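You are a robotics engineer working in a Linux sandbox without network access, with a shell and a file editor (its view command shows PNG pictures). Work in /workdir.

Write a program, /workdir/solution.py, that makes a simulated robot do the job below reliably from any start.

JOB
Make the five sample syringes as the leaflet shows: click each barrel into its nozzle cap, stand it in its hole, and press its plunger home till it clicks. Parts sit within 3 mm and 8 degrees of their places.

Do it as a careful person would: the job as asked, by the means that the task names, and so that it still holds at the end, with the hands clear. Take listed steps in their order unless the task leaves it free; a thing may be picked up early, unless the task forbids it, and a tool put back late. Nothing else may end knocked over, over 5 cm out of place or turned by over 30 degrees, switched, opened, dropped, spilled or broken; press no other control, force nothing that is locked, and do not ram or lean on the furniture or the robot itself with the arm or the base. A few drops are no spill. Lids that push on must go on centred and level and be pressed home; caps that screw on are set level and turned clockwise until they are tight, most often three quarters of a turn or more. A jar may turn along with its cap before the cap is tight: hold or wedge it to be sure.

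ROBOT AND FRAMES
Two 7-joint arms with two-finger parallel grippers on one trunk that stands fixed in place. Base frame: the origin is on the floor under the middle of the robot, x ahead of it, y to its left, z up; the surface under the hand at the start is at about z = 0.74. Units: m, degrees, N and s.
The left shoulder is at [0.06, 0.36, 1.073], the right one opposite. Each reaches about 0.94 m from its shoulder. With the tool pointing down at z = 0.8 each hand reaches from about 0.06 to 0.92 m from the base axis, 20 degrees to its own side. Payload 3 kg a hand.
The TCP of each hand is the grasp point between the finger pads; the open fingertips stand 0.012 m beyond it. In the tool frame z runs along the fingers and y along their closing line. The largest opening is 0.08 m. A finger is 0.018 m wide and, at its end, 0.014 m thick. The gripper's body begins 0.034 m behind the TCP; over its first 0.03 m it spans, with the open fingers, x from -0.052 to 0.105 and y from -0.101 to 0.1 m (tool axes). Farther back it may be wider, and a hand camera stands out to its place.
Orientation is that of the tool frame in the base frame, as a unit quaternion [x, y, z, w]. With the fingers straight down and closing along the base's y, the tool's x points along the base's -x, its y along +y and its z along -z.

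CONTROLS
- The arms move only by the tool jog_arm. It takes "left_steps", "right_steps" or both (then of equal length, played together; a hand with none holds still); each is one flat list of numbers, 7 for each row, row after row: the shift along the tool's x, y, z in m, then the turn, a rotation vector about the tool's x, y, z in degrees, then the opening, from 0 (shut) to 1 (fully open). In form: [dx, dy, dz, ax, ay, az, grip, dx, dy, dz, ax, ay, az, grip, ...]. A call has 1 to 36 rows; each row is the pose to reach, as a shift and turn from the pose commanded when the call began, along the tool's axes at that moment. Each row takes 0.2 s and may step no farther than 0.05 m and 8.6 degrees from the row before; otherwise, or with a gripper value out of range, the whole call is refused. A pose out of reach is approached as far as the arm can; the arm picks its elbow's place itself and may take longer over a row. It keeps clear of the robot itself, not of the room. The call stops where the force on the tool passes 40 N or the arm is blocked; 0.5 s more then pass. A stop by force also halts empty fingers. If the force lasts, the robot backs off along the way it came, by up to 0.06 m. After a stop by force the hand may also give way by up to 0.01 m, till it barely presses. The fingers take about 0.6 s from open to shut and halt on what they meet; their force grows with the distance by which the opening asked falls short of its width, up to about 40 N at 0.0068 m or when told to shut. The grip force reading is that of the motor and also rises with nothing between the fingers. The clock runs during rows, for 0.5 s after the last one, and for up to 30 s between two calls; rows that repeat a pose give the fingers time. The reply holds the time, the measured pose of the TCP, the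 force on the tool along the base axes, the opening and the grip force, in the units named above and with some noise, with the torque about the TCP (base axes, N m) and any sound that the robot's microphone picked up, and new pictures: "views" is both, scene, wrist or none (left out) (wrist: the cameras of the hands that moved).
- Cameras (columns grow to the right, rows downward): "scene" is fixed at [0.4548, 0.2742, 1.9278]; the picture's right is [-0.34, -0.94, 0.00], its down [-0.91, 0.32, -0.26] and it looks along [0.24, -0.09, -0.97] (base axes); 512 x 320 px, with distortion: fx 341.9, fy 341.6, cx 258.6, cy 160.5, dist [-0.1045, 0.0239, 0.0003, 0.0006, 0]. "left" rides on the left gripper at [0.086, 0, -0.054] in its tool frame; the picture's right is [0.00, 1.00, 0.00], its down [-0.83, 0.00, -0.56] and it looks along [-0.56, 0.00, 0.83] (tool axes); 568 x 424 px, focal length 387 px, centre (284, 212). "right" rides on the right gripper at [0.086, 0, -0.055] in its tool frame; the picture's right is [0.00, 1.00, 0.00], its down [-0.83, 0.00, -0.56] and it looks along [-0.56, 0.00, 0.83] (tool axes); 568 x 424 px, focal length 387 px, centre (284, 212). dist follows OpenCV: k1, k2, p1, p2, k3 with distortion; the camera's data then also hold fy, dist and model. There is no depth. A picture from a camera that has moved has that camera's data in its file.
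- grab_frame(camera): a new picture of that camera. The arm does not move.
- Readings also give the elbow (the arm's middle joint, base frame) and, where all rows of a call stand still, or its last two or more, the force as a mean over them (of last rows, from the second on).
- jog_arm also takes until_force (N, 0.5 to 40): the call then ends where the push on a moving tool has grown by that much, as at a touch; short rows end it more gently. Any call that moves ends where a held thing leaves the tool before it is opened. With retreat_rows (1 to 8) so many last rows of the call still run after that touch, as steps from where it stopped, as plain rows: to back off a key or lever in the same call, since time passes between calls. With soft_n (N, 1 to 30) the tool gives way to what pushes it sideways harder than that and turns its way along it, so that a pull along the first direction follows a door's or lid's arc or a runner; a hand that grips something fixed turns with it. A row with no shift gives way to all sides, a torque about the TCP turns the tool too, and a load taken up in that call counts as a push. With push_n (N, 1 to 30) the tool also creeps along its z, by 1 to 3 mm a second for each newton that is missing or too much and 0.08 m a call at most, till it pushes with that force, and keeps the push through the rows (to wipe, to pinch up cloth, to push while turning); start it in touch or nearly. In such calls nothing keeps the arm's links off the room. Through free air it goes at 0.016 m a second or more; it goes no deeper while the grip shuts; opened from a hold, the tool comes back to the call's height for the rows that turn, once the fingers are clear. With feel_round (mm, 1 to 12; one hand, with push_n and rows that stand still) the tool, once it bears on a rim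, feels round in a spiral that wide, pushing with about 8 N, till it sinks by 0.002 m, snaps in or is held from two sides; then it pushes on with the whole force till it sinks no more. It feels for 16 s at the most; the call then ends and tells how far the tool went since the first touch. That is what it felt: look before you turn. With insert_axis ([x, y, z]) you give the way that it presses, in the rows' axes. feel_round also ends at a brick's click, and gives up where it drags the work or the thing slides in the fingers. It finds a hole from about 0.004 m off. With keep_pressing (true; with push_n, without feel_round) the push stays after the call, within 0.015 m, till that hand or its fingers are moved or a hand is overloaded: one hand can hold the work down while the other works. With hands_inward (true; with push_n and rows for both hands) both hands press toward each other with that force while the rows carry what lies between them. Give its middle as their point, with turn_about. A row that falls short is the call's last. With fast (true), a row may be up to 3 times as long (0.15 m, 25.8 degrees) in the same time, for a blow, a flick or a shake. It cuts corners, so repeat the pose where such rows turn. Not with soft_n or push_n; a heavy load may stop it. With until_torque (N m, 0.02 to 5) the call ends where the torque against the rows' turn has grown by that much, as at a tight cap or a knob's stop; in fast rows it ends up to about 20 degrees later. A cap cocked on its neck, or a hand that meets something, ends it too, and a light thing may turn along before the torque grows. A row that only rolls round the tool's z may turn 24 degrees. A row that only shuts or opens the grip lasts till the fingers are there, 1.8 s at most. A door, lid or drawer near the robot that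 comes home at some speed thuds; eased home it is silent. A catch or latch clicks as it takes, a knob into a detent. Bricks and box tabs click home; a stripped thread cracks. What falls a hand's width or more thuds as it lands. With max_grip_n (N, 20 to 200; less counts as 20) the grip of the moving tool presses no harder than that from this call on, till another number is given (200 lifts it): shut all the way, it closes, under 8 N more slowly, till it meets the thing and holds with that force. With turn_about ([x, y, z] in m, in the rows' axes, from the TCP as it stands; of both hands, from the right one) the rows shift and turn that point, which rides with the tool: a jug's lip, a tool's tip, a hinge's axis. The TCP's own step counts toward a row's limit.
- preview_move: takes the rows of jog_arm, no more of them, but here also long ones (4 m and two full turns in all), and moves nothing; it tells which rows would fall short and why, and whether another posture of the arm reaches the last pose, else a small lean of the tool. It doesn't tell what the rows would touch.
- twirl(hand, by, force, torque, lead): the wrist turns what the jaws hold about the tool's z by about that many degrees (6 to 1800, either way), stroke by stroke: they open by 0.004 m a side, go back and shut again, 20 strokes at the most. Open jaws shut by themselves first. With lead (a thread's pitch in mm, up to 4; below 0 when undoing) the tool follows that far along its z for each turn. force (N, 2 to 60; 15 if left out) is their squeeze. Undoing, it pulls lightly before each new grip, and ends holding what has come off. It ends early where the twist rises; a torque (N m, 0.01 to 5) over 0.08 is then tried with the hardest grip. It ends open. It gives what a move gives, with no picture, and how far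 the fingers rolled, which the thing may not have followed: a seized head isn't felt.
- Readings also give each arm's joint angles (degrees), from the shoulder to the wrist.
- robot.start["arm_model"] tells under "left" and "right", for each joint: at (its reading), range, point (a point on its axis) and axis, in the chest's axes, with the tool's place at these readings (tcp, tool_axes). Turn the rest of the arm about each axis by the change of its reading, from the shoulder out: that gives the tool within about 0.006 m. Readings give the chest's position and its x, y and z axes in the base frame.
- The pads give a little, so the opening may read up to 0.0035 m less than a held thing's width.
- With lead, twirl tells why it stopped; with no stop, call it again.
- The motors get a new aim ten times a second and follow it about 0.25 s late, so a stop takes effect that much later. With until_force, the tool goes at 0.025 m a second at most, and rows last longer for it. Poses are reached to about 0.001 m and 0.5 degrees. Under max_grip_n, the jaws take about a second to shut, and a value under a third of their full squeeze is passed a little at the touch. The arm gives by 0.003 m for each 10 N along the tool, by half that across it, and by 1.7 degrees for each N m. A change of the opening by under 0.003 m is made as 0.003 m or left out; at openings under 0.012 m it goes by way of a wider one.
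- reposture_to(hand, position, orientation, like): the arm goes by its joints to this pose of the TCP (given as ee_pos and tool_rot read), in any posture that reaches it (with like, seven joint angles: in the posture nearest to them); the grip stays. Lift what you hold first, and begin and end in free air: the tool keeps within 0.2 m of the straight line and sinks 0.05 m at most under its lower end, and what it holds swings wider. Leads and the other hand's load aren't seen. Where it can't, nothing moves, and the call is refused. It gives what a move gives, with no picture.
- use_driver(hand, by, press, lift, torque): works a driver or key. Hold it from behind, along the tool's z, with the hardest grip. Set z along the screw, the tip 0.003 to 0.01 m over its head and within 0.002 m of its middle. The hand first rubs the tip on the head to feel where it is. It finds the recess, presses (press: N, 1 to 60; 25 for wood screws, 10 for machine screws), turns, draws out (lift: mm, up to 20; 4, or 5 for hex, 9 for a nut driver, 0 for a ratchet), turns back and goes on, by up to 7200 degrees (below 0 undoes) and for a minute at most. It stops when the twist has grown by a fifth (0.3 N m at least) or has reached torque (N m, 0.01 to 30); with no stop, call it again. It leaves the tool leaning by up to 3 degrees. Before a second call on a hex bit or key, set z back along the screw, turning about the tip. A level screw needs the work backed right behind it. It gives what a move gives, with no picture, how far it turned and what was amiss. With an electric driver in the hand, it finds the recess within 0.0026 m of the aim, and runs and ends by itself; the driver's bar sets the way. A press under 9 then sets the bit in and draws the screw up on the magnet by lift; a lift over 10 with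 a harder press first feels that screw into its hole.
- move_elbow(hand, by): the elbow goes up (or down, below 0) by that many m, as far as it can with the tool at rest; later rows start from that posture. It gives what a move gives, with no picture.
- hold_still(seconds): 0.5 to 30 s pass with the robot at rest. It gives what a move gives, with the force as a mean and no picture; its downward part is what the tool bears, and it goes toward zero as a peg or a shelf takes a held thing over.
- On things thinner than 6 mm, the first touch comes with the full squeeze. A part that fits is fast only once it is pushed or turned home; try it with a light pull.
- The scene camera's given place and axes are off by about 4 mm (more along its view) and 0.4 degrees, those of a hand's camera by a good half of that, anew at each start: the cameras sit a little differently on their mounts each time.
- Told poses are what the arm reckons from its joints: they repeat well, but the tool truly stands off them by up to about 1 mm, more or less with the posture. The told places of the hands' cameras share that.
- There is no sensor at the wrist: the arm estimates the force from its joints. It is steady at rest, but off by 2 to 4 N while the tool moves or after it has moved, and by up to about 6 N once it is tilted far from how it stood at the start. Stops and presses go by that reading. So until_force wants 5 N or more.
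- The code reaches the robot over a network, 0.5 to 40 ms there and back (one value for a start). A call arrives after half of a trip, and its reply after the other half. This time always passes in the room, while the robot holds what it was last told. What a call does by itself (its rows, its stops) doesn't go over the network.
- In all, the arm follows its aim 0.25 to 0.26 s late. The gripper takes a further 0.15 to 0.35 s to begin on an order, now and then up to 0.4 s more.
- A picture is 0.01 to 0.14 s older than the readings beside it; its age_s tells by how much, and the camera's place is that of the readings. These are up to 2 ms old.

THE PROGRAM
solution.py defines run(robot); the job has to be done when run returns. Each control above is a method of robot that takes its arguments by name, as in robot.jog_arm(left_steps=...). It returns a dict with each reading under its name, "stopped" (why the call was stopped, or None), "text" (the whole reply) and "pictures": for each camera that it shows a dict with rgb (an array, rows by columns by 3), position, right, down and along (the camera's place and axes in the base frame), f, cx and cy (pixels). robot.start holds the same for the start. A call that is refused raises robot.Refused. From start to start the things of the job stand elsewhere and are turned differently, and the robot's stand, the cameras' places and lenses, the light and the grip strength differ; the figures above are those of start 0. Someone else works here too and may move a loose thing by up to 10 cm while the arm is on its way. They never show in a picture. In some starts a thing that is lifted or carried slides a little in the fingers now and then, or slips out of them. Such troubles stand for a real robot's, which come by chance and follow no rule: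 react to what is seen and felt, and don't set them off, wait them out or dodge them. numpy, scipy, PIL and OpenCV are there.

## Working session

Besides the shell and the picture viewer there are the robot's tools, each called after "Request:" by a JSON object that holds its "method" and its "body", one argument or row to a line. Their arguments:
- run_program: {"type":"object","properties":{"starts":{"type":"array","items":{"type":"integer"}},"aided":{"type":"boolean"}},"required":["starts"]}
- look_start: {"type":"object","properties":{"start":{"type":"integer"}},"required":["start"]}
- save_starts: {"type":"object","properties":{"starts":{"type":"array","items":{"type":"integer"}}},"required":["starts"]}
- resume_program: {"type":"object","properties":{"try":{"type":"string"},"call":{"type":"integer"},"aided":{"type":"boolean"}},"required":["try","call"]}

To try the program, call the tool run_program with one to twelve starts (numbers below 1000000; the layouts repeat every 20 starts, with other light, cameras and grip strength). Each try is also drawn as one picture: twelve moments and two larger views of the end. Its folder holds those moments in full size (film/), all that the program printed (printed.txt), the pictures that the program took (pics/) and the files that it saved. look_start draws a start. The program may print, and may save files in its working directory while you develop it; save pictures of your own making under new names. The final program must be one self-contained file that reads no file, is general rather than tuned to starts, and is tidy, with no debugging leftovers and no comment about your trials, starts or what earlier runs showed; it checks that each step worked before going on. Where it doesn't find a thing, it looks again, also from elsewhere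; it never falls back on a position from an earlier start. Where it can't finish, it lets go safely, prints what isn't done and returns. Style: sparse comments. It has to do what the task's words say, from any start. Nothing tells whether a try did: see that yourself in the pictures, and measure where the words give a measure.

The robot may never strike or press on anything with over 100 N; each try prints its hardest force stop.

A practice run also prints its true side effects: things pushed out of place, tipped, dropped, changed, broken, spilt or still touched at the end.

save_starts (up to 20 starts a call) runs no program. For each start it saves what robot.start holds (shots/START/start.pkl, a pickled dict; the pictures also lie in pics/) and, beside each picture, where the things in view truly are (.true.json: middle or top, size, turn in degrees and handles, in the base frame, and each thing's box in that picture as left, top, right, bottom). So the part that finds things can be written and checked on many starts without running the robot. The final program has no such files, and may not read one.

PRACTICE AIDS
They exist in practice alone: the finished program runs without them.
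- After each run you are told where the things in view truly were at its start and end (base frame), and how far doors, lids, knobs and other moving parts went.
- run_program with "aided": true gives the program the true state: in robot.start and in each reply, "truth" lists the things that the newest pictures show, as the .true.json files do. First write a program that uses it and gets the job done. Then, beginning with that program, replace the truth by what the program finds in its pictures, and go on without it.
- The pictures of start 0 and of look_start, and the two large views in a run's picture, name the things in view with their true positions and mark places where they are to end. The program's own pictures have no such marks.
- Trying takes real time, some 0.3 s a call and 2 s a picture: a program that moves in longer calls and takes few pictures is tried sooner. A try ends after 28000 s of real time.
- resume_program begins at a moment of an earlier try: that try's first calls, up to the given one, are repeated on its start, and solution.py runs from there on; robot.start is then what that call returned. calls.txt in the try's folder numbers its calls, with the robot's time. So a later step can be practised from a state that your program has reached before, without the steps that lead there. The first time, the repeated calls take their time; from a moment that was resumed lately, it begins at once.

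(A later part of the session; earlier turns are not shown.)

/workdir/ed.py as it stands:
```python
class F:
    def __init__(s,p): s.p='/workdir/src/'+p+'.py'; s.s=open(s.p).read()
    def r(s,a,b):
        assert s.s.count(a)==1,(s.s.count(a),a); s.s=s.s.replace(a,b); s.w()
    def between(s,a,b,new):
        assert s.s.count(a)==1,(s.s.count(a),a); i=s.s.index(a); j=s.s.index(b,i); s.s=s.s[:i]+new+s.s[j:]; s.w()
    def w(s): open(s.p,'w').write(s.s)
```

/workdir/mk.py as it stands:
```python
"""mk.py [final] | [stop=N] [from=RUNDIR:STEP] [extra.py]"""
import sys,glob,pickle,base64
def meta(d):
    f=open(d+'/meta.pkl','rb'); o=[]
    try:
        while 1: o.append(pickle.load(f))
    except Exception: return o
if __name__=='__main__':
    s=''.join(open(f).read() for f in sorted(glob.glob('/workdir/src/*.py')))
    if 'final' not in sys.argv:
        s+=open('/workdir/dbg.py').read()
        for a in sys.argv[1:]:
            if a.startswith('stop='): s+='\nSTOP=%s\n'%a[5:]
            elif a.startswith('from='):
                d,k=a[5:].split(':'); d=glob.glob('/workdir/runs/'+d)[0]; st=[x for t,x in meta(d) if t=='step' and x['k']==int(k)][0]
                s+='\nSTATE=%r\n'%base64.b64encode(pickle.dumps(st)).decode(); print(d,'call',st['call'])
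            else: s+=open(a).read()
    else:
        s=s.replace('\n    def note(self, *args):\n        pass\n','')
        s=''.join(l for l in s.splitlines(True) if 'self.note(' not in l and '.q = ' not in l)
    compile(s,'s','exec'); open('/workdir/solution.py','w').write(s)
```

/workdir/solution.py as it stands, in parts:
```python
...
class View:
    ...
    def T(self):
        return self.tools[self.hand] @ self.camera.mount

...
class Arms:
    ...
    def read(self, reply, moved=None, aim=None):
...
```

View /workdir/view/a.png

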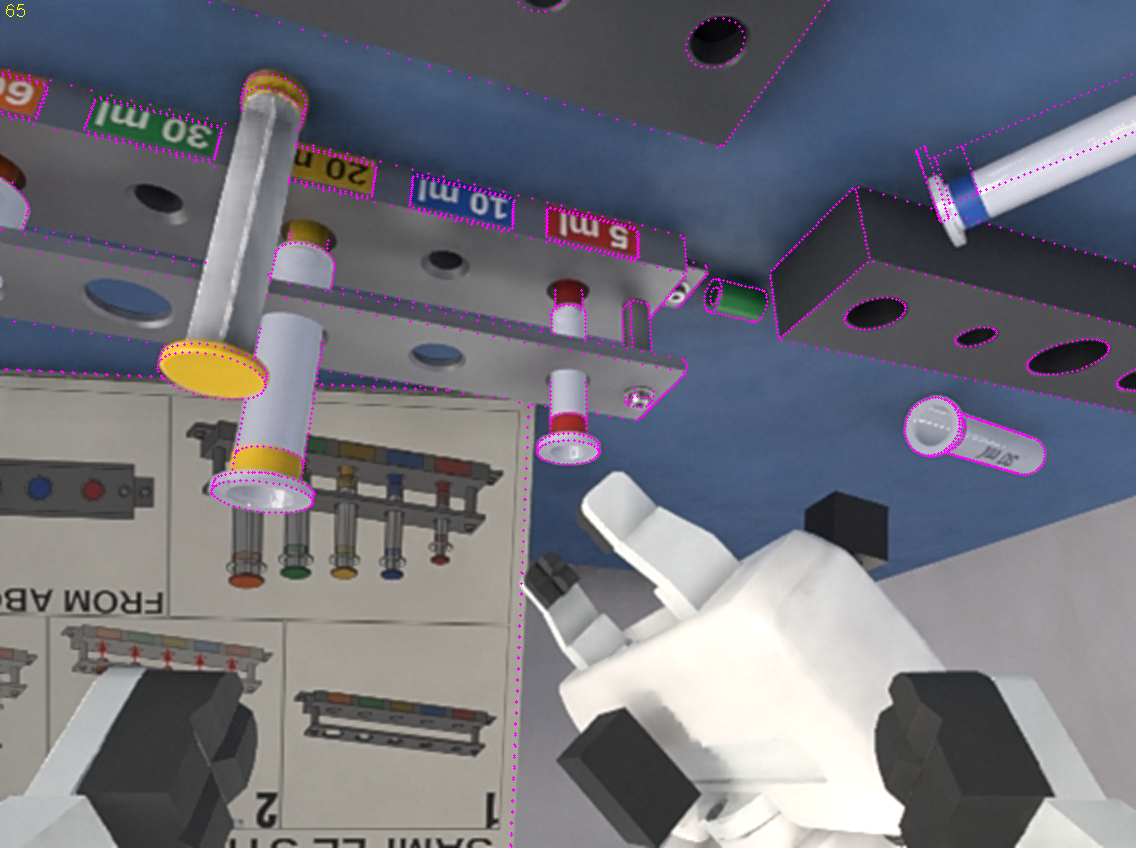

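```bash
cd /workdir && python - <<'E'
from ed import F
F('e_motion').r('''        for _ in range(6):
            if abs(self.tools[hand] - T)''','''        for _ in range(10):
            if abs(self.tools[hand] - T)''')
E
rm -rf src_v6; cp -r src src_v6; python mk.py final && cat > lint.py <<'E'
import ast,collections,builtins,re
s=open('solution.py').read(); T=ast.parse(s)
loads=collections.Counter(n.id for n in ast.walk(T) if isinstance(n,ast.Name) and isinstance(n.ctx,ast.Load))
attrs=collections.Counter(n.attr for n in ast.walk(T) if isinstance(n,ast.Attribute) and isinstance(n.ctx,ast.Load))
G=set(dir(builtins))
for n in T.body:
    names=[n.name] if isinstance(n,(ast.FunctionDef,ast.ClassDef)) else [a.asname or a.name for a in n.names] if isinstance(n,(ast.Import,ast.ImportFrom)) else [x.id for t in getattr(n,'targets',[]) for x in ast.walk(t) if isinstance(x,ast.Name)]
    G|=set(names)
    for x in names:
        if not loads[x]: print('unused global',x)
for n in ast.walk(T):
    if isinstance(n,ast.Attribute) and isinstance(n.ctx,ast.Store) and not attrs[n.attr]: print('unused attr',n.attr)
tops=[f for n in T.body for f in ([n] if isinstance(n,ast.FunctionDef) else n.body if isinstance(n,ast.ClassDef) else []) if isinstance(f,ast.FunctionDef)]
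for f in tops:
    if not (attrs[f.name] or loads[f.name] or f.name.startswith('__')): print('unused def',f.name)
    st={x.id for x in ast.walk(f) if isinstance(x,ast.Name) and isinstance(x.ctx,ast.Store)}|{x.arg for x in ast.walk(f) if isinstance(x,ast.arg)}|{x.name for x in ast.walk(f) if isinstance(x,ast.FunctionDef) and x is not f}|{x.name for x in ast.walk(f) if isinstance(x,ast.ExceptHandler) and x.name}
    ld={x.id for x in ast.walk(f) if isinstance(x,ast.Name) and isinstance(x.ctx,ast.Load)}
    if st-ld-{'_','self'}: print(f.name,'unused',st-ld-{'_','self'})
    if ld-st-G: print(f.name,'undefined',ld-st-G)
print(len(s.splitlines()),'lines, longest',max(map(len,s.splitlines())))
E
python lint.py; grep -n "#\|print(\|open(\|truth\|pickle\|note" solution.py; sed -n '/def watch/,/def ease_in/p' solution.py; tail -32 solution.py; md5sum solution.py
```

```text
unused global NOZZLE_L
unused global run
unused def run
2192 lines, longest 120
18:# Surfaces: the five size colours come first. Each has a tint (RGB over its largest channel) and a brightness.
38:CAPPED = 14 * MM  # the nozzle's tip over the foot of its clicked cap
39:SEATED = 18 * MM  # the same tip over the foot of the rack
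40:PRESSED = 15 * MM  # the foot of the clicked plunger over that tip
41:TABLE_SPAN = np.array([[-0.22, -0.65], [0.3, 0.65]])  # the bench around the rack, which is bolted to it
443:    # Along shallow rays the table glares or ends, so the contrast may lie either way.
1018:    # A pinch on the flange or disc, with one fingertip resting on the shank.
1458:            # The joints stick a little, so a full correction overshoots: the next move makes up for part of the miss.
1567:        # Loose things may have been moved since they were seen, so low stretches near them cost extra.
1702:# A row of a sweep over the table: its x from the rack's, and the azimuth and elevation of its views.
1730:    # Finding things
1789:            print(f"The {thing} was not found.")
1881:    # Handling parts
2116:    # The order of the work
2163:                print(f"Trying again: {setback}.")
2180:                print(f"The {hand} arm stays where it is: {setback}.")
2183:        print(f"Not done: the {', '.join(unfinished)} syringe." if unfinished else "All five syringes are made.")
2191:        print(f"Giving up: {setback}.")
    def watch(self, part, target, mouth, own, unclear):
        """Views by the free hand that, with the holding hand's own, show the part's foot over the mouth from two sides.

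        The places of the `unclear` views are avoided.
        """
        def blur(*eyes):
            return 4 / np.sqrt(sharpness(mouth, eyes) + 0.05)

        watcher = other_hand(part.hand)
        points = mouth + UP * np.linspace(-0.02 * (target.kind != "rack") + 0.002, 0.035, 8)[:, None]
        options = self.viewpoints(watcher, points, (0.2, 0.25, 0.31, 0.38, 0.46), range(0, 360, 15), (22, 12, 34, 46),
                                  [part, target])
        shunned = [unit(view.eye - mouth) for view in unclear]
        options = [(cost + 3 * sum(unit((T @ CAMERA)[:3, 3] - mouth) @ way > 0.95 for way in shunned), T, q)
                   for cost, T, q in options]
        options = sorted(options, key=lambda o: o[0])[:150]
        eyes = [(T @ CAMERA)[:3, 3] for _, T, _ in options]
        choices = [(options[a][0] + options[b][0] + 1 + blur(eyes[a], eyes[b]), a, b)
                   for a, b in itertools.combinations(range(len(options)), 2) if a < 25]
        if own.shows(own.project(mouth - 0.008 * UP), 10):
            choices += [(2 * options[a][0] + blur(eyes[a], own.eye), a) for a in range(len(options))]
        views = []
        for k in min(choices, default=[0])[1:]:
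            nearest = sorted(options, key=lambda o: 0.02 * o[0] + np.linalg.norm(o[1] - options[k][1]))
            views += self.look(watcher, nearest)
        return views

    def registered(self, view, part):
        """The free hand's view, moved sideways so that it agrees with the holding arm on where the part is."""
        def merit(shift):
            trial, moved = copy.copy(part), view.moved(shift * view.T[:3, 0])
            met = fit({trial: np.zeros(6)}, [moved], self.scene.others(), (3, 2), drift=1 * MM)
            return met[trial][0] - abs(shift) / MM

        return view.moved(max(np.arange(-4, 5, 2) * MM, key=merit) * view.T[:3, 0])

    def upright(self, part, origin):
        """The tool pose nearest the present one that holds the part upright with its origin at that point."""
        R = swing(part.world(self.tools)[:3, 2], UP) @ self.tools[part.hand][:3, :3]
        return pose(origin - R @ part.T[:3, 3], R)

    def line_up(self, part, stance, target, mouth):
        """Brings the held part's foot upright just over the mouth, a point in the target's frame."""
        def over(gap):
            return self.upright(part, apply(target.T, mouth) + (gap - part.foot) * UP)

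        hand, scene = part.hand, self.scene
        self.attempt = stance.T
        self.hover(stance)
        if self.check_hold(part):
            raise Setback(f"the {part} has shifted in the fingers")
        unclear = []
        for _ in range(3):
            if self.lower(hand, over(0.01)) > 4 * MM:
                raise Setback(f"the {part} met something above the {target}")
            own, before = self.picture(hand), over(0)
            watched = self.watch(part, target, apply(target.T, mouth), own, unclear)
            if not self.fit_hold(part, [own] + watched, [0], SLIDES):
                raise Setback(f"the {part} is not seen over the {target}")
            views = [own] + [self.registered(view, part) for view in watched]
            met = fit({part: IN_HAND, target: PLAY[target.kind]}, views, scene.known, (7, 4, 2, 2),
                      drift=[0] + [1 * MM] * len(watched))
            if target in self.drop_absent(views, [target]):
                raise Setback(f"the {target} is not where it was")
            clarity = [1 / sum((met[t, k][1] + 4) / (met[t, k][0] ** 2 + 1e-3) for t in (part, target))
                       for k in range(len(views))]
            if sharpness(apply(target.T, mouth), [v.eye for v in views], clarity) < 7:
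                unclear += [view for view, c in zip(watched, clarity[1:]) if c == min(clarity[1:])]
            elif np.linalg.norm((over(0) - before)[:3, 3] * [1.4, 1.4, 1]) < 4 * MM:
                break
        for tolerance in (0.45, 0.5, 0.6, 0.7, 0.8):
            self.jog(hand, over(5.5 * MM), step=0.004)
            self.jog(hand, over(1.8 * MM), step=0.002, hold=1)
            if np.linalg.norm(part.world(self.tools)[:2, 3] - apply(target.T, mouth)[:2]) < tolerance * MM:
                break

    def ease_in(self, hand, T):
                    return
            except (Setback, self.robot.Refused) as setback:
                print(f"Trying again: {setback}.")
                self.fumbles += 1
                if self.current:
                    self.setbacks[self.current.size] += 1
                if self.attempt is not None:
                    self.planner.failures.append(self.attempt)

    def finish(self):
        scene = self.scene
        for hand in HANDS:
            try:
                if scene.held and scene.held.hand == hand:
                    self.lower(hand, shifted(self.tools[hand], (TABLE_Z - self.tools[hand][2, 3]) * UP), 6)
                    scene.held.T, scene.held.hand = scene.held.world(self.tools), None
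                    self.open_to(hand, self.widths[hand] + 0.02)
                self.park(hand)
            except (Setback, self.robot.Refused) as setback:
                print(f"The {hand} arm stays where it is: {setback}.")
        unfinished = [SIZES[b.size] for b, p in zip(scene.barrels, scene.plungers)
                      if not (scene.fitted(b) and scene.fitted(p) and p in scene.pressed)]
        print(f"Not done: the {', '.join(unfinished)} syringe." if unfinished else "All five syringes are made.")


def run(robot):
    job = Job(robot)
    try:
        job.work()
    except (Setback, robot.Refused) as setback:
        print(f"Giving up: {setback}.")
    job.finish()
13b0463c410fd9d11d83be2fb7d8e504  solution.py
```

```bash
cd /workdir && sed -i '/^NOZZLE_L = /d' src/a_model.py && python mk.py final && python lint.py && cp solution.py final_v1.py && md5sum solution.py
```

```text
unused global run
unused def run
2191 lines, longest 120
04cb8780811ba6c7023e7fb75d3d5750  solution.py
```

Request:
{"method": "run_program", "body": {
  "starts": [1003,1025,1047,1069,1090,1112,1136,1158,1179,1180,1201,1222]
}}

```text
start 1003: the program ran to its end; ended at 1222 s after 801 calls; force stops 0; side effects: none; picture: runs/024_start1003/film.png
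truly, at the start (base frame, m): nozzle cap middle [0.535, 0.314, 0.753], turned -88.0 degrees; nozzle cap middle [0.612, 0.254, 0.753], turned -173.0 degrees; nozzle cap middle [0.659, 0.009, 0.753], turned -18.0 degrees; nozzle cap middle [0.559, 0.315, 0.753], turned 18.0 degrees; nozzle cap middle [0.652, 0.212, 0.753], turned -60.0 degrees; five millilitre barrel middle [0.734, 0.298, 0.749], turned -88.0 degrees; plunger middle [0.767, -0.24, 0.779], turned -24.0 degrees; ten millilitre barrel middle [0.583, 0.447, 0.751], turned 37.0 degrees; plunger middle [0.68, -0.343, 0.8], turned -90.0 degrees; twenty millilitre barrel middle [0.602, 0.297, 0.753], turned -46.0 degrees; plunger middle [0.669, 0.092, 0.795], turned -18.0 degrees; thirty millilitre barrel middle [0.678, 0.633, 0.755], turned -56.0 degrees; plunger middle [0.6, -0.37, 0.799], turned -163.0 degrees; sixty millilitre barrel middle [0.803, 0.499, 0.757], turned -52.0 degrees; plunger middle [0.588, -0.152, 0.808], turned 163.0 degrees; cap holder middle [0.6, 0.1, 0.749], turned -90.0 degrees
truly, at the end (base frame, m): nozzle cap middle [0.73, 0.208, 0.757], turned -110.0 degrees; nozzle cap middle [0.73, 0.154, 0.757], turned -148.0 degrees; nozzle cap middle [0.73, 0.1, 0.757], turned -136.0 degrees; nozzle cap middle [0.729, 0.046, 0.757], turned 51.0 degrees; nozzle cap middle [0.73, -0.008, 0.757], turned 24.0 degrees; five millilitre barrel middle [0.73, 0.208, 0.797], turned -66.0 degrees; plunger middle [0.73, 0.208, 0.812], turned -51.0 degrees; ten millilitre barrel middle [0.73, 0.154, 0.81], turned -172.0 degrees; plunger middle [0.73, 0.154, 0.825], turned -173.0 degrees; twenty millilitre barrel middle [0.73, 0.1, 0.813], turned -117.0 degrees; plunger middle [0.73, 0.1, 0.828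], turned -80.0 degrees; thirty millilitre barrel middle [0.73, 0.046, 0.817], turned 171.0 degrees; plunger middle [0.73, 0.046, 0.832], turned 126.0 degrees; sixty millilitre barrel middle [0.73, -0.008, 0.826], turned -120.0 degrees; plunger middle [0.73, -0.008, 0.841], turned 44.0 degrees; barrel holder middle [0.68, 0.435, 0.758], turned -90.0 degrees
Trying again: the 5 ml barrel met something on its way down.
All five syringes are made.

start 1025: the program ran to its end; ended at 1319 s after 832 calls; force stops 0; side effects: none; picture: runs/024_start1025/film.png
truly, at the start (base frame, m): nozzle cap middle [0.658, -0.1, 0.753], turned 109.0 degrees; nozzle cap middle [0.67, 0.018, 0.753], turned 117.0 degrees; nozzle cap middle [0.654, 0.108, 0.753], turned 166.0 degrees; nozzle cap middle [0.565, 0.307, 0.753], turned -106.0 degrees; nozzle cap middle [0.533, -0.095, 0.753], turned -111.0 degrees; five millilitre barrel middle [0.778, 0.438, 0.749], turned -71.0 degrees; plunger middle [0.768, -0.1, 0.779], turned -65.0 degrees; ten millilitre barrel middle [0.749, 0.32, 0.751], turned -144.0 degrees; plunger middle [0.674, -0.376, 0.8], turned -89.0 degrees; twenty millilitre barrel middle [0.606, 0.39, 0.753], turned 50.0 degrees; plunger middle [0.69, -0.462, 0.795], turned 85.0 degrees; thirty millilitre barrel middle [0.809, 0.206, 0.755], turned -127.0 degrees; plunger middle [0.596, -0.172, 0.799], turned 158.0 degrees; sixty millilitre barrel middle [0.593, 0.234, 0.757], turned -37.0 degrees; plunger middle [0.6, -0.459, 0.808], turned 31.0 degrees; barrel holder middle [0.68, 0.385, 0.758], turned -90.0 degrees
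truly, at the end (base frame, m): nozzle cap middle [0.73, 0.158, 0.757], turned 26.0 degrees; nozzle cap middle [0.73, 0.104, 0.757], turned 128.0 degrees; nozzle cap middle [0.73, 0.05, 0.757], turned 131.0 degrees; nozzle cap middle [0.73, -0.004, 0.757], turned -24.0 degrees; nozzle cap middle [0.73, -0.058, 0.757], turned -52.0 degrees; five millilitre barrel middle [0.73, 0.158, 0.797], turned -161.0 degrees; plunger middle [0.73, 0.158, 0.812], turned 62.0 degrees; ten millilitre barrel middle [0.73, 0.104, 0.81], turned -139.0 degrees; plunger middle [0.73, 0.104, 0.825], turned 18.0 degrees; twenty millilitre barrel middle [0.73, 0.05, 0.813], turned -173.0 degrees; plunger middle [0.73, 0.05, 0.828], turned -5.0 degrees; thirty millilitre barrel middle [0.73, -0.004, 0.817], turned -110.0 degrees; plunger middle [0.73, -0.004, 0.832], turned 74.0 degrees; sixty millilitre barrel middle [0.73, -0.058, 0.826], turned -151.0 degrees; plunger middle [0.73, -0.058, 0.841], turned -45.0 degrees; barrel holder middle [0.68, 0.385, 0.758], turned -90.0 degrees
All five syringes are made.

start 1047: the program ran to its end; ended at 1100 s after 719 calls; force stops 0; side effects: none; picture: runs/024_start1047/film.png
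truly, at the start (base frame, m): nozzle cap middle [0.623, 0.167, 0.753], turned 96.0 degrees; nozzle cap middle [0.661, 0.034, 0.753], turned -113.0 degrees; nozzle cap middle [0.795, -0.022, 0.753], turned 75.0 degrees; five millilitre barrel middle [0.769, 0.125, 0.749], turned -144.0 degrees; plunger middle [0.749, -0.5, 0.779], turned 97.0 degrees; ten millilitre barrel middle [0.848, 0.382, 0.751], turned 173.0 degrees; plunger middle [0.674, -0.474, 0.8], turned -94.0 degrees; twenty millilitre barrel middle [0.602, 0.453, 0.753], turned 114.0 degrees; plunger middle [0.624, -0.549, 0.795], turned -13.0 degrees; thirty millilitre barrel middle [0.812, 0.209, 0.755], turned -157.0 degrees; plunger middle [0.575, -0.481, 0.799], turned 120.0 degrees; sixty millilitre barrel middle [0.566, 0.164, 0.757], turned -176.0 degrees; plunger middle [0.559, -0.275, 0.808], turned -81.0 degrees; plunger holder middle [0.681, -0.366, 0.757], turned -94.0 degrees; barrel holder middle [0.68, 0.285, 0.758], turned -90.0 degrees; cap holder middle [0.6, -0.05, 0.749], turned -90.0 degrees
truly, at the end (base frame, m): nozzle cap middle [0.73, 0.058, 0.757], turned 101.0 degrees; nozzle cap middle [0.73, 0.004, 0.757], turned -163.0 degrees; nozzle cap middle [0.73, -0.05, 0.757], turned -89.0 degrees; nozzle cap middle [0.73, -0.104, 0.757], turned 51.0 degrees; nozzle cap middle [0.73, -0.158, 0.757], turned 115.0 degrees; five millilitre barrel middle [0.73, 0.058, 0.797], turned 132.0 degrees; plunger middle [0.73, 0.058, 0.812], turned 176.0 degrees; ten millilitre barrel middle [0.73, 0.004, 0.81], turned -138.0 degrees; plunger middle [0.73, 0.004, 0.825], turned 147.0 degrees; twenty millilitre barrel middle [0.73, -0.05, 0.813], turned -138.0 degrees; plunger middle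 [0.73, -0.05, 0.828], turned -63.0 degrees; thirty millilitre barrel middle [0.73, -0.104, 0.817], turned -158.0 degrees; plunger middle [0.73, -0.104, 0.832], turned 37.0 degrees; sixty millilitre barrel middle [0.73, -0.158, 0.826], turned 5.0 degrees; plunger middle [0.73, -0.158, 0.841], turned 170.0 degrees; plunger holder middle [0.681, -0.366, 0.757], turned -94.0 degrees
All five syringes are made.

start 1069: the program ran to its end; ended at 1192 s after 783 calls; force stops 0; side effects: none; picture: runs/024_start1069/film.png
truly, at the start (base frame, m): nozzle cap middle [0.739, -0.06, 0.753], turned 129.0 degrees; nozzle cap middle [0.74, 0.13, 0.753], turned -68.0 degrees; nozzle cap middle [0.609, 0.162, 0.753], turned -120.0 degrees; nozzle cap middle [0.713, -0.021, 0.753], turned 81.0 degrees; nozzle cap middle [0.838, -0.075, 0.753], turned -119.0 degrees; five millilitre barrel middle [0.81, 0.534, 0.749], turned -93.0 degrees; plunger middle [0.648, -0.273, 0.779], turned 48.0 degrees; ten millilitre barrel middle [0.83, 0.39, 0.751], turned 160.0 degrees; plunger middle [0.724, -0.439, 0.8], turned -91.0 degrees; twenty millilitre barrel middle [0.824, 0.233, 0.753], turned 117.0 degrees; plunger middle [0.916, -0.37, 0.795], turned 91.0 degrees; thirty millilitre barrel middle [0.612, 0.358, 0.755], turned -114.0 degrees; plunger middle [0.704, -0.18, 0.799], turned 129.0 degrees; sixty millilitre barrel middle [0.651, 0.482, 0.757], turned -66.0 degrees; plunger middle [0.807, -0.216, 0.808], turned 63.0 degrees; plunger holder middle [0.725, -0.331, 0.757], turned -91.0 degrees
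truly, at the end (base frame, m): nozzle cap middle [0.78, 0.108, 0.757], turned 119.0 degrees; nozzle cap middle [0.78, 0.054, 0.757], turned -81.0 degrees; nozzle cap middle [0.78, 0.0, 0.757], turned -48.0 degrees; nozzle cap middle [0.78, -0.054, 0.757], turned 46.0 degrees; nozzle cap middle [0.78, -0.108, 0.757], turned -144.0 degrees; five millilitre barrel middle [0.78, 0.108, 0.797], turned -125.0 degrees; plunger middle [0.78, 0.108, 0.812], turned 10.0 degrees; ten millilitre barrel middle [0.78, 0.054, 0.81], turned -139.0 degrees; plunger middle [0.78, 0.054, 0.825], turned -123.0 degrees; twenty millilitre barrel middle [0.78, 0.0, 0.813], turned -149.0 degrees; plunger middle [0.78, 0.0, 0.828], turned 136.0 degrees; thirty millilitre barrel middle [0.78, -0.054, 0.817], turned -149.0 degrees; plunger middle [0.78, -0.054, 0.832], turned -165.0 degrees; sixty millilitre barrel middle [0.78, -0.108, 0.826], turned -150.0 degrees; plunger middle [0.78, -0.108, 0.841], turned 38.0 degrees
All five syringes are made.

start 1090: the program ran to its end; ended at 1152 s after 747 calls; force stops 0; side effects: none; picture: runs/024_start1090/film.png
truly, at the start (base frame, m): nozzle cap middle [0.607, 0.209, 0.753], turned 120.0 degrees; nozzle cap middle [0.592, -0.326, 0.753], turned -151.0 degrees; nozzle cap middle [0.675, 0.294, 0.753], turned -98.0 degrees; nozzle cap middle [0.824, 0.018, 0.753], turned -85.0 degrees; nozzle cap middle [0.714, -0.074, 0.753], turned 98.0 degrees; five millilitre barrel middle [0.717, 0.133, 0.749], turned -15.0 degrees; plunger middle [0.619, -0.108, 0.779], turned 176.0 degrees; ten millilitre barrel middle [0.792, 0.241, 0.751], turned -173.0 degrees; plunger middle [0.697, -0.375, 0.8], turned -86.0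 degrees; twenty millilitre barrel middle [0.846, 0.461, 0.753], turned 19.0 degrees; plunger middle [0.806, -0.496, 0.795], turned 140.0 degrees; thirty millilitre barrel middle [0.646, 0.445, 0.755], turned -171.0 degrees; plunger middle [0.82, -0.389, 0.799], turned -28.0 degrees; sixty millilitre barrel middle [0.669, 0.537, 0.757], turned 88.0 degrees; plunger middle [0.829, -0.176, 0.808], turned 126.0 degrees; plunger holder middle [0.69, -0.267, 0.757], turned -86.0 degrees
truly, at the end (base frame, m): nozzle cap middle [0.78, 0.158, 0.757], turned 133.0 degrees; nozzle cap middle [0.78, 0.104, 0.757], turned -163.0 degrees; nozzle cap middle [0.78, 0.05, 0.757], turned -50.0 degrees; nozzle cap middle [0.78, -0.004, 0.757], turned -134.0 degrees; nozzle cap middle [0.78, -0.058, 0.757], turned 64.0 degrees; five millilitre barrel middle [0.78, 0.158, 0.797], turned -180.0 degrees; plunger middle [0.78, 0.158, 0.812], turned 135.0 degrees; ten millilitre barrel middle [0.78, 0.104, 0.81], turned -47.0 degrees; plunger middle [0.78, 0.104, 0.825], turned -123.0 degrees; twenty millilitre barrel middle [0.78, 0.05, 0.813], turned -150.0 degrees; plunger middle [0.78, 0.05, 0.828], turned 163.0 degrees; thirty millilitre barrel middle [0.78, -0.004, 0.817], turned -148.0 degrees; plunger middle [0.78, -0.004, 0.832], turned 78.0 degrees; sixty millilitre barrel middle [0.78, -0.058, 0.826], turned -160.0 degrees; plunger middle [0.78, -0.058, 0.841], turned -178.0 degrees
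All five syringes are made.

start 1112: the program ran to its end; ended at 1136 s after 739 calls; force stops 0; side effects: none; picture: runs/024_start1112/film.png
truly, at the start (base frame, m): nozzle cap middle [0.544, 0.321, 0.753], turned -39.0 degrees; nozzle cap middle [0.786, -0.075, 0.753], turned -37.0 degrees; nozzle cap middle [0.627, 0.047, 0.753], turned -86.0 degrees; nozzle cap middle [0.586, 0.339, 0.753], turned -164.0 degrees; nozzle cap middle [0.63, 0.235, 0.753], turned -138.0 degrees; five millilitre barrel middle [0.608, 0.299, 0.749], turned 93.0 degrees; plunger middle [0.588, -0.325, 0.779], turned 6.0 degrees; ten millilitre barrel middle [0.579, 0.454, 0.751], turned 160.0 degrees; plunger middle [0.645, -0.357, 0.8], turned -93.0 degrees; twenty millilitre barrel middle [0.853, 0.369, 0.753], turned -12.0 degrees; plunger middle [0.68, 0.042, 0.795], turned 58.0 degrees; thirty millilitre barrel middle [0.807, 0.621, 0.755], turned -8.0 degrees; plunger middle [0.57, -0.248, 0.799], turned -117.0 degrees; sixty millilitre barrel middle [0.654, 0.662, 0.757], turned -41.0 degrees; plunger middle [0.828, -0.336, 0.808], turned -86.0 degrees; plunger holder middle [0.65, -0.25, 0.757], turned -93.0 degrees
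truly, at the end (base frame, m): nozzle cap middle [0.73, 0.208, 0.757], turned -5.0 degrees; nozzle cap middle [0.73, 0.154, 0.757], turned -72.0 degrees; nozzle cap middle [0.73, 0.1, 0.757], turned -152.0 degrees; nozzle cap middle [0.73, 0.046, 0.757], turned -164.0 degrees; nozzle cap middle [0.73, -0.009, 0.757], turned -27.0 degrees; five millilitre barrel middle [0.73, 0.208, 0.797], turned -171.0 degrees; plunger middle [0.73, 0.208, 0.812], turned -66.0 degrees; ten millilitre barrel middle [0.73, 0.154, 0.81], turned -137.0 degrees; plunger middle [0.73, 0.154, 0.825], turned -153.0 degrees; twenty millilitre barrel middle [0.73, 0.1, 0.813], turned 180.0 degrees; plunger middle [0.73, 0.1, 0.828], turned 106.0 degrees; thirty millilitre barrel middle [0.73, 0.046, 0.817], turned 150.0 degrees; plunger middle [0.73, 0.046, 0.832], turned 135.0 degrees; sixty millilitre barrel middle [0.73, -0.008, 0.826], turned -59.0 degrees; plunger middle [0.73, -0.008, 0.841], turned -59.0 degrees; barrel holder middle [0.684, 0.419, 0.758], turned -90.0 degrees
All five syringes are made.

start 1136: the program ran to its end; ended at 1414 s after 892 calls; force stops 0; side effects: none; picture: runs/024_start1136/film.png
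truly, at the start (base frame, m): nozzle cap middle [0.57, 0.303, 0.753], turned 149.0 degrees; nozzle cap middle [0.639, -0.229, 0.753], turned 46.0 degrees; nozzle cap middle [0.657, 0.123, 0.747], turned -122.0 degrees; nozzle cap middle [0.827, 0.137, 0.753], turned -47.0 degrees; nozzle cap middle [0.66, 0.058, 0.753], turned 96.0 degrees; five millilitre barrel middle [0.783, -0.003, 0.749], turned -147.0 degrees; plunger middle [0.533, -0.089, 0.779], turned -153.0 degrees; ten millilitre barrel middle [0.672, 0.161, 0.751], turned 179.0 degrees; plunger middle [0.776, -0.322, 0.8], turned -98.0 degrees; twenty millilitre barrel middle [0.746, 0.329, 0.753], turned -15.0 degrees; plunger middle [0.55, -0.319, 0.795], turned -22.0 degrees; thirty millilitre barrel middle [0.59, 0.237, 0.755], turned 129.0 degrees; plunger middle [0.703, -0.14, 0.799], turned -75.0 degrees; sixty millilitre barrel middle [0.826, 0.262, 0.757], turned -172.0 degrees; plunger middle [0.628, -0.408, 0.808], turned -129.0 degrees; barrel holder middle [0.68, 0.385, 0.758], turned -90.0 degrees
truly, at the end (base frame, m): nozzle cap middle [0.73, 0.158, 0.757], turned 163.0 degrees; nozzle cap middle [0.73, 0.104, 0.757], turned 25.0 degrees; nozzle cap middle [0.729, 0.05, 0.757], turned 79.0 degrees; nozzle cap middle [0.73, -0.004, 0.757], turned -36.0 degrees; nozzle cap middle [0.73, -0.058, 0.757], turned 134.0 degrees; five millilitre barrel middle [0.73, 0.158, 0.797], turned 13.0 degrees; plunger middle [0.73, 0.158, 0.812], turned 125.0 degrees; ten millilitre barrel middle [0.73, 0.104, 0.81], turned -163.0 degrees; plunger middle [0.73, 0.104, 0.825], turned -27.0 degrees; twenty millilitre barrel middle [0.73, 0.05, 0.813], turned -148.0 degrees; plunger middle [0.73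, 0.05, 0.828], turned -139.0 degrees; thirty millilitre barrel middle [0.73, -0.004, 0.817], turned -144.0 degrees; plunger middle [0.73, -0.004, 0.832], turned -99.0 degrees; sixty millilitre barrel middle [0.73, -0.058, 0.826], turned -148.0 degrees; plunger middle [0.73, -0.058, 0.841], turned 156.0 degrees; barrel holder middle [0.68, 0.385, 0.758], turned -90.0 degrees
Trying again: the 20 ml cap is the other way round.
All five syringes are made.

start 1158: the program ran to its end; ended at 1212 s after 784 calls; force stops 0; side effects: none; picture: runs/024_start1158/film.png
truly, at the start (base frame, m): nozzle cap middle [0.544, 0.393, 0.753], turned -123.0 degrees; nozzle cap middle [0.558, -0.205, 0.753], turned -47.0 degrees; nozzle cap middle [0.673, 0.038, 0.753], turned -168.0 degrees; nozzle cap middle [0.672, 0.262, 0.753], turned -145.0 degrees; nozzle cap middle [0.537, 0.056, 0.753], turned -135.0 degrees; five millilitre barrel middle [0.752, 0.326, 0.749], turned 96.0 degrees; plunger middle [0.754, -0.193, 0.779], turned -124.0 degrees; ten millilitre barrel middle [0.758, 0.367, 0.751], turned 122.0 degrees; plunger middle [0.68, -0.293, 0.8], turned -90.0 degrees; twenty millilitre barrel middle [0.734, 0.416, 0.761], turned 95.0 degrees; plunger middle [0.55, -0.024, 0.795], turned 85.0 degrees; thirty millilitre barrel middle [0.754, 0.495, 0.755], turned -4.0 degrees; plunger middle [0.613, -0.237, 0.799], turned -164.0 degrees; sixty millilitre barrel middle [0.782, 0.645, 0.757], turned 28.0 degrees; plunger middle [0.829, -0.12, 0.808], turned -146.0 degrees; plunger holder middle [0.68, -0.185, 0.757], turned -90.0 degrees
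truly, at the end (base frame, m): nozzle cap middle [0.73, 0.258, 0.757], turned -126.0 degrees; nozzle cap middle [0.73, 0.204, 0.757], turned -84.0 degrees; nozzle cap middle [0.73, 0.15, 0.757], turned -127.0 degrees; nozzle cap middle [0.73, 0.096, 0.757], turned 23.0 degrees; nozzle cap middle [0.73, 0.042, 0.757], turned -61.0 degrees; five millilitre barrel middle [0.73, 0.258, 0.797], turned 33.0 degrees; plunger middle [0.73, 0.258, 0.812], turned -162.0 degrees; ten millilitre barrel middle [0.73, 0.204, 0.81], turned -113.0 degrees; plunger middle [0.731, 0.204, 0.825], turned -158.0 degrees; twenty millilitre barrel middle [0.73, 0.15, 0.813], turned 128.0 degrees; plunger middle [0.73, 0.15, 0.828], turned 33.0 degrees; thirty millilitre barrel middle [0.73, 0.095, 0.817], turned -42.0 degrees; plunger middle [0.73, 0.095, 0.832], turned 153.0 degrees; sixty millilitre barrel middle [0.73, 0.042, 0.826], turned -145.0 degrees; plunger middle [0.73, 0.042, 0.841], turned -130.0 degrees; barrel holder middle [0.63, 0.507, 0.758], turned -80.0 degrees
Trying again: the 10 ml barrel is not where it was.
Trying again: the 30 ml barrel has shifted in the fingers.
All five syringes are made.

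start 1179: the program ran to its end; ended at 1303 s after 860 calls; force stops 0; side effects: none; picture: runs/024_start1179/film.png
truly, at the start (base frame, m): nozzle cap middle [0.777, -0.15, 0.753], turned -111.0 degrees; nozzle cap middle [0.684, -0.106, 0.753], turned 117.0 degrees; nozzle cap middle [0.726, 0.141, 0.753], turned -106.0 degrees; nozzle cap middle [0.632, 0.401, 0.753], turned 66.0 degrees; nozzle cap middle [0.609, 0.231, 0.753], turned -118.0 degrees; five millilitre barrel middle [0.744, 0.067, 0.779], turned -165.0 degrees; plunger middle [0.608, -0.173, 0.779], turned 21.0 degrees; ten millilitre barrel middle [0.667, 0.393, 0.766], turned -131.0 degrees; plunger middle [0.691, -0.386, 0.8], turned -90.0 degrees; twenty millilitre barrel middle [0.672, 0.263, 0.753], turned 23.0 degrees; plunger middle [0.832, -0.21, 0.795], turned -101.0 degrees; thirty millilitre barrel middle [0.653, 0.58, 0.755], turned 174.0 degrees; plunger middle [0.622, -0.275, 0.799], turned 153.0 degrees; sixty millilitre barrel middle [0.82, 0.323, 0.757], turned -1.0 degrees; plunger middle [0.725, -0.054, 0.808], turned 98.0 degrees; plunger holder middle [0.69, -0.278, 0.757], turned -90.0 degrees
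truly, at the end (base frame, m): nozzle cap middle [0.78, 0.158, 0.757], turned 92.0 degrees; nozzle cap middle [0.78, 0.104, 0.757], turned 48.0 degrees; nozzle cap middle [0.78, 0.05, 0.757], turned -81.0 degrees; nozzle cap middle [0.78, -0.004, 0.757], turned 90.0 degrees; nozzle cap middle [0.78, -0.058, 0.757], turned -21.0 degrees; five millilitre barrel middle [0.78, 0.158, 0.797], turned -50.0 degrees; plunger middle [0.78, 0.158, 0.812], turned -8.0 degrees; ten millilitre barrel middle [0.78, 0.104, 0.81], turned 168.0 degrees; plunger middle [0.78, 0.104, 0.825], turned -118.0 degrees; twenty millilitre barrel middle [0.78, 0.05, 0.813], turned -116.0 degrees; plunger middle [0.78, 0.05, 0.828], turned -101.0 degrees; thirty millilitre barrel middle [0.78, -0.004, 0.817], turned -149.0 degrees; plunger middle [0.78, -0.004, 0.832], turned 124.0 degrees; sixty millilitre barrel middle [0.78, -0.058, 0.826], turned -113.0 degrees; plunger middle [0.78, -0.058, 0.841], turned 144.0 degrees
All five syringes are made.

start 1180: the program ran to its end; ended at 1202 s after 769 calls; force stops 0; side effects: none; picture: runs/024_start1180/film.png
truly, at the start (base frame, m): nozzle cap middle [0.841, 0.318, 0.753], turned -96.0 degrees; nozzle cap middle [0.879, 0.041, 0.753], turned 27.0 degrees; nozzle cap middle [0.592, 0.132, 0.753], turned 88.0 degrees; nozzle cap middle [0.668, 0.371, 0.753], turned 27.0 degrees; nozzle cap middle [0.71, -0.102, 0.753], turned -105.0 degrees; five millilitre barrel middle [0.716, 0.069, 0.749], turned -3.0 degrees; plunger middle [0.715, -0.141, 0.779], turned -133.0 degrees; ten millilitre barrel middle [0.653, 0.678, 0.751], turned 54.0 degrees; plunger middle [0.812, -0.274, 0.8], turned -108.0 degrees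; twenty millilitre barrel middle [0.865, 0.469, 0.753], turned -158.0 degrees; plunger middle [0.606, -0.224, 0.795], turned 99.0 degrees; thirty millilitre barrel middle [0.62, 0.473, 0.755], turned -124.0 degrees; plunger middle [0.793, -0.363, 0.799], turned -126.0 degrees; sixty millilitre barrel middle [0.672, 0.616, 0.757], turned -114.0 degrees; plunger middle [0.724, -0.016, 0.808], turned 155.0 degrees; barrel holder middle [0.73, 0.435, 0.758], turned -90.0 degrees
truly, at the end (base frame, m): nozzle cap middle [0.781, 0.208, 0.757], turned -95.0 degrees; nozzle cap middle [0.78, 0.154, 0.757], turned -7.0 degrees; nozzle cap middle [0.78, 0.1, 0.757], turned 137.0 degrees; nozzle cap middle [0.78, 0.046, 0.757], turned 61.0 degrees; nozzle cap middle [0.78, -0.008, 0.757], turned -94.0 degrees; five millilitre barrel middle [0.781, 0.208, 0.797], turned -113.0 degrees; plunger middle [0.781, 0.208, 0.812], turned 171.0 degrees; ten millilitre barrel middle [0.78, 0.154, 0.81], turned -149.0 degrees; plunger middle [0.78, 0.154, 0.825], turned -46.0 degrees; twenty millilitre barrel middle [0.78, 0.1, 0.813], turned -171.0 degrees; plunger middle [0.78, 0.1, 0.828], turned 84.0 degrees; thirty millilitre barrel middle [0.78, 0.046, 0.817], turned -122.0 degrees; plunger middle [0.78, 0.046, 0.832], turned -106.0 degrees; sixty millilitre barrel middle [0.78, -0.008, 0.826], turned -79.0 degrees; plunger middle [0.78, -0.008, 0.841], turned 147.0 degrees
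All five syringes are made.

start 1201: the program ran to its end; ended at 1127 s after 745 calls; force stops 0; side effects: none; picture: runs/024_start1201/film.png
truly, at the start (base frame, m): nozzle cap middle [0.631, 0.442, 0.753], turned 113.0 degrees; nozzle cap middle [0.596, 0.048, 0.753], turned -117.0 degrees; nozzle cap middle [0.601, 0.335, 0.753], turned 153.0 degrees; nozzle cap middle [0.853, 0.406, 0.753], turned 73.0 degrees; nozzle cap middle [0.672, -0.073, 0.753], turned -137.0 degrees; five millilitre barrel middle [0.772, 0.643, 0.749], turned 2.0 degrees; plunger middle [0.744, 0.047, 0.779], turned 0.0 degrees; ten millilitre barrel middle [0.602, 0.386, 0.751], turned -81.0 degrees; plunger middle [0.763, -0.321, 0.8], turned -98.0 degrees; twenty millilitre barrel middle [0.609, 0.279, 0.753], turned -86.0 degrees; plunger middle [0.67, -0.32, 0.795], turned 26.0 degrees; thirty millilitre barrel middle [0.651, 0.636, 0.755], turned 58.0 degrees; plunger middle [0.646, -0.204, 0.799], turned 106.0 degrees; sixty millilitre barrel middle [0.783, 0.289, 0.757], turned 116.0 degrees; plunger middle [0.759, -0.427, 0.808], turned -158.0 degrees; barrel holder middle [0.73, 0.435, 0.758], turned -90.0 degrees
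truly, at the end (base frame, m): nozzle cap middle [0.78, 0.208, 0.757], turned 129.0 degrees; nozzle cap middle [0.78, 0.154, 0.757], turned -107.0 degrees; nozzle cap middle [0.78, 0.1, 0.757], turned -177.0 degrees; nozzle cap middle [0.78, 0.046, 0.757], turned 37.0 degrees; nozzle cap middle [0.78, -0.008, 0.757], turned -76.0 degrees; five millilitre barrel middle [0.78, 0.208, 0.797], turned -169.0 degrees; plunger middle [0.78, 0.208, 0.812], turned -62.0 degrees; ten millilitre barrel middle [0.78, 0.154, 0.81], turned -141.0 degrees; plunger middle [0.78, 0.154, 0.825], turned -35.0 degrees; twenty millilitre barrel middle [0.78, 0.1, 0.813], turned -144.0 degrees; plunger middle [0.78, 0.1, 0.828], turned 49.0 degrees; thirty millilitre barrel middle [0.78, 0.046, 0.817], turned -162.0 degrees; plunger middle [0.78, 0.046, 0.832], turned 93.0 degrees; sixty millilitre barrel middle [0.78, -0.008, 0.826], turned -126.0 degrees; plunger middle [0.78, -0.008, 0.841], turned -110.0 degrees
All five syringes are made.

start 1222: the program ran to its end; ended at 1146 s after 745 calls; force stops 0; side effects: none; picture: runs/024_start1222/film.png
truly, at the start (base frame, m): nozzle cap middle [0.589, -0.114, 0.753], turned -22.0 degrees; nozzle cap middle [0.607, -0.151, 0.753], turned -84.0 degrees; nozzle cap middle [0.851, 0.012, 0.753], turned 44.0 degrees; nozzle cap middle [0.801, 0.124, 0.753], turned -119.0 degrees; nozzle cap middle [0.784, 0.003, 0.753], turned -163.0 degrees; five millilitre barrel middle [0.886, 0.472, 0.749], turned 118.0 degrees; plunger middle [0.654, -0.118, 0.779], turned -47.0 degrees; ten millilitre barrel middle [0.577, 0.264, 0.751], turned 7.0 degrees; plunger middle [0.752, -0.365, 0.8], turned -94.0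 degrees; twenty millilitre barrel middle [0.673, 0.082, 0.753], turned 165.0 degrees; plunger middle [0.649, -0.241, 0.795], turned -56.0 degrees; thirty millilitre barrel middle [0.649, 0.15, 0.759], turned -166.0 degrees; plunger middle [0.642, -0.496, 0.799], turned 5.0 degrees; sixty millilitre barrel middle [0.807, 0.333, 0.757], turned 38.0 degrees; plunger middle [0.52, -0.155, 0.808], turned -74.0 degrees; cap holder middle [0.6, 0.05, 0.749], turned -90.0 degrees
truly, at the end (base frame, m): nozzle cap middle [0.73, 0.158, 0.757], turned -26.0 degrees; nozzle cap middle [0.73, 0.104, 0.757], turned -24.0 degrees; nozzle cap middle [0.73, 0.05, 0.757], turned 51.0 degrees; nozzle cap middle [0.73, -0.004, 0.757], turned -118.0 degrees; nozzle cap middle [0.73, -0.058, 0.757], turned -113.0 degrees; five millilitre barrel middle [0.73, 0.158, 0.797], turned -178.0 degrees; plunger middle [0.73, 0.158, 0.812], turned -106.0 degrees; ten millilitre barrel middle [0.73, 0.104, 0.81], turned -150.0 degrees; plunger middle [0.73, 0.104, 0.825], turned -135.0 degrees; twenty millilitre barrel middle [0.73, 0.05, 0.813], turned -142.0 degrees; plunger middle [0.73, 0.05, 0.828], turned -126.0 degrees; thirty millilitre barrel middle [0.73, -0.004, 0.817], turned -144.0 degrees; plunger middle [0.73, -0.004, 0.832], turned -59.0 degrees; sixty millilitre barrel middle [0.73, -0.058, 0.826], turned -144.0 degrees; plunger middle [0.73, -0.058, 0.841], turned 171.0 degrees; barrel holder middle [0.68, 0.385, 0.758], turned -90.0 degrees
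All five syringes are made.
```

```bash
cd /workdir && md5sum solution.py final_v1.py && wc -l solution.py && ls runs | tail -15
```

```text
04cb8780811ba6c7023e7fb75d3d5750  solution.py
04cb8780811ba6c7023e7fb75d3d5750  final_v1.py
2191 solution.py
023_start714
023_start715
023_start717
024_start1003
024_start1025
024_start1047
024_start1069
024_start1090
024_start1112
024_start1136
024_start1158
024_start1179
024_start1180
024_start1201
024_start1222
```

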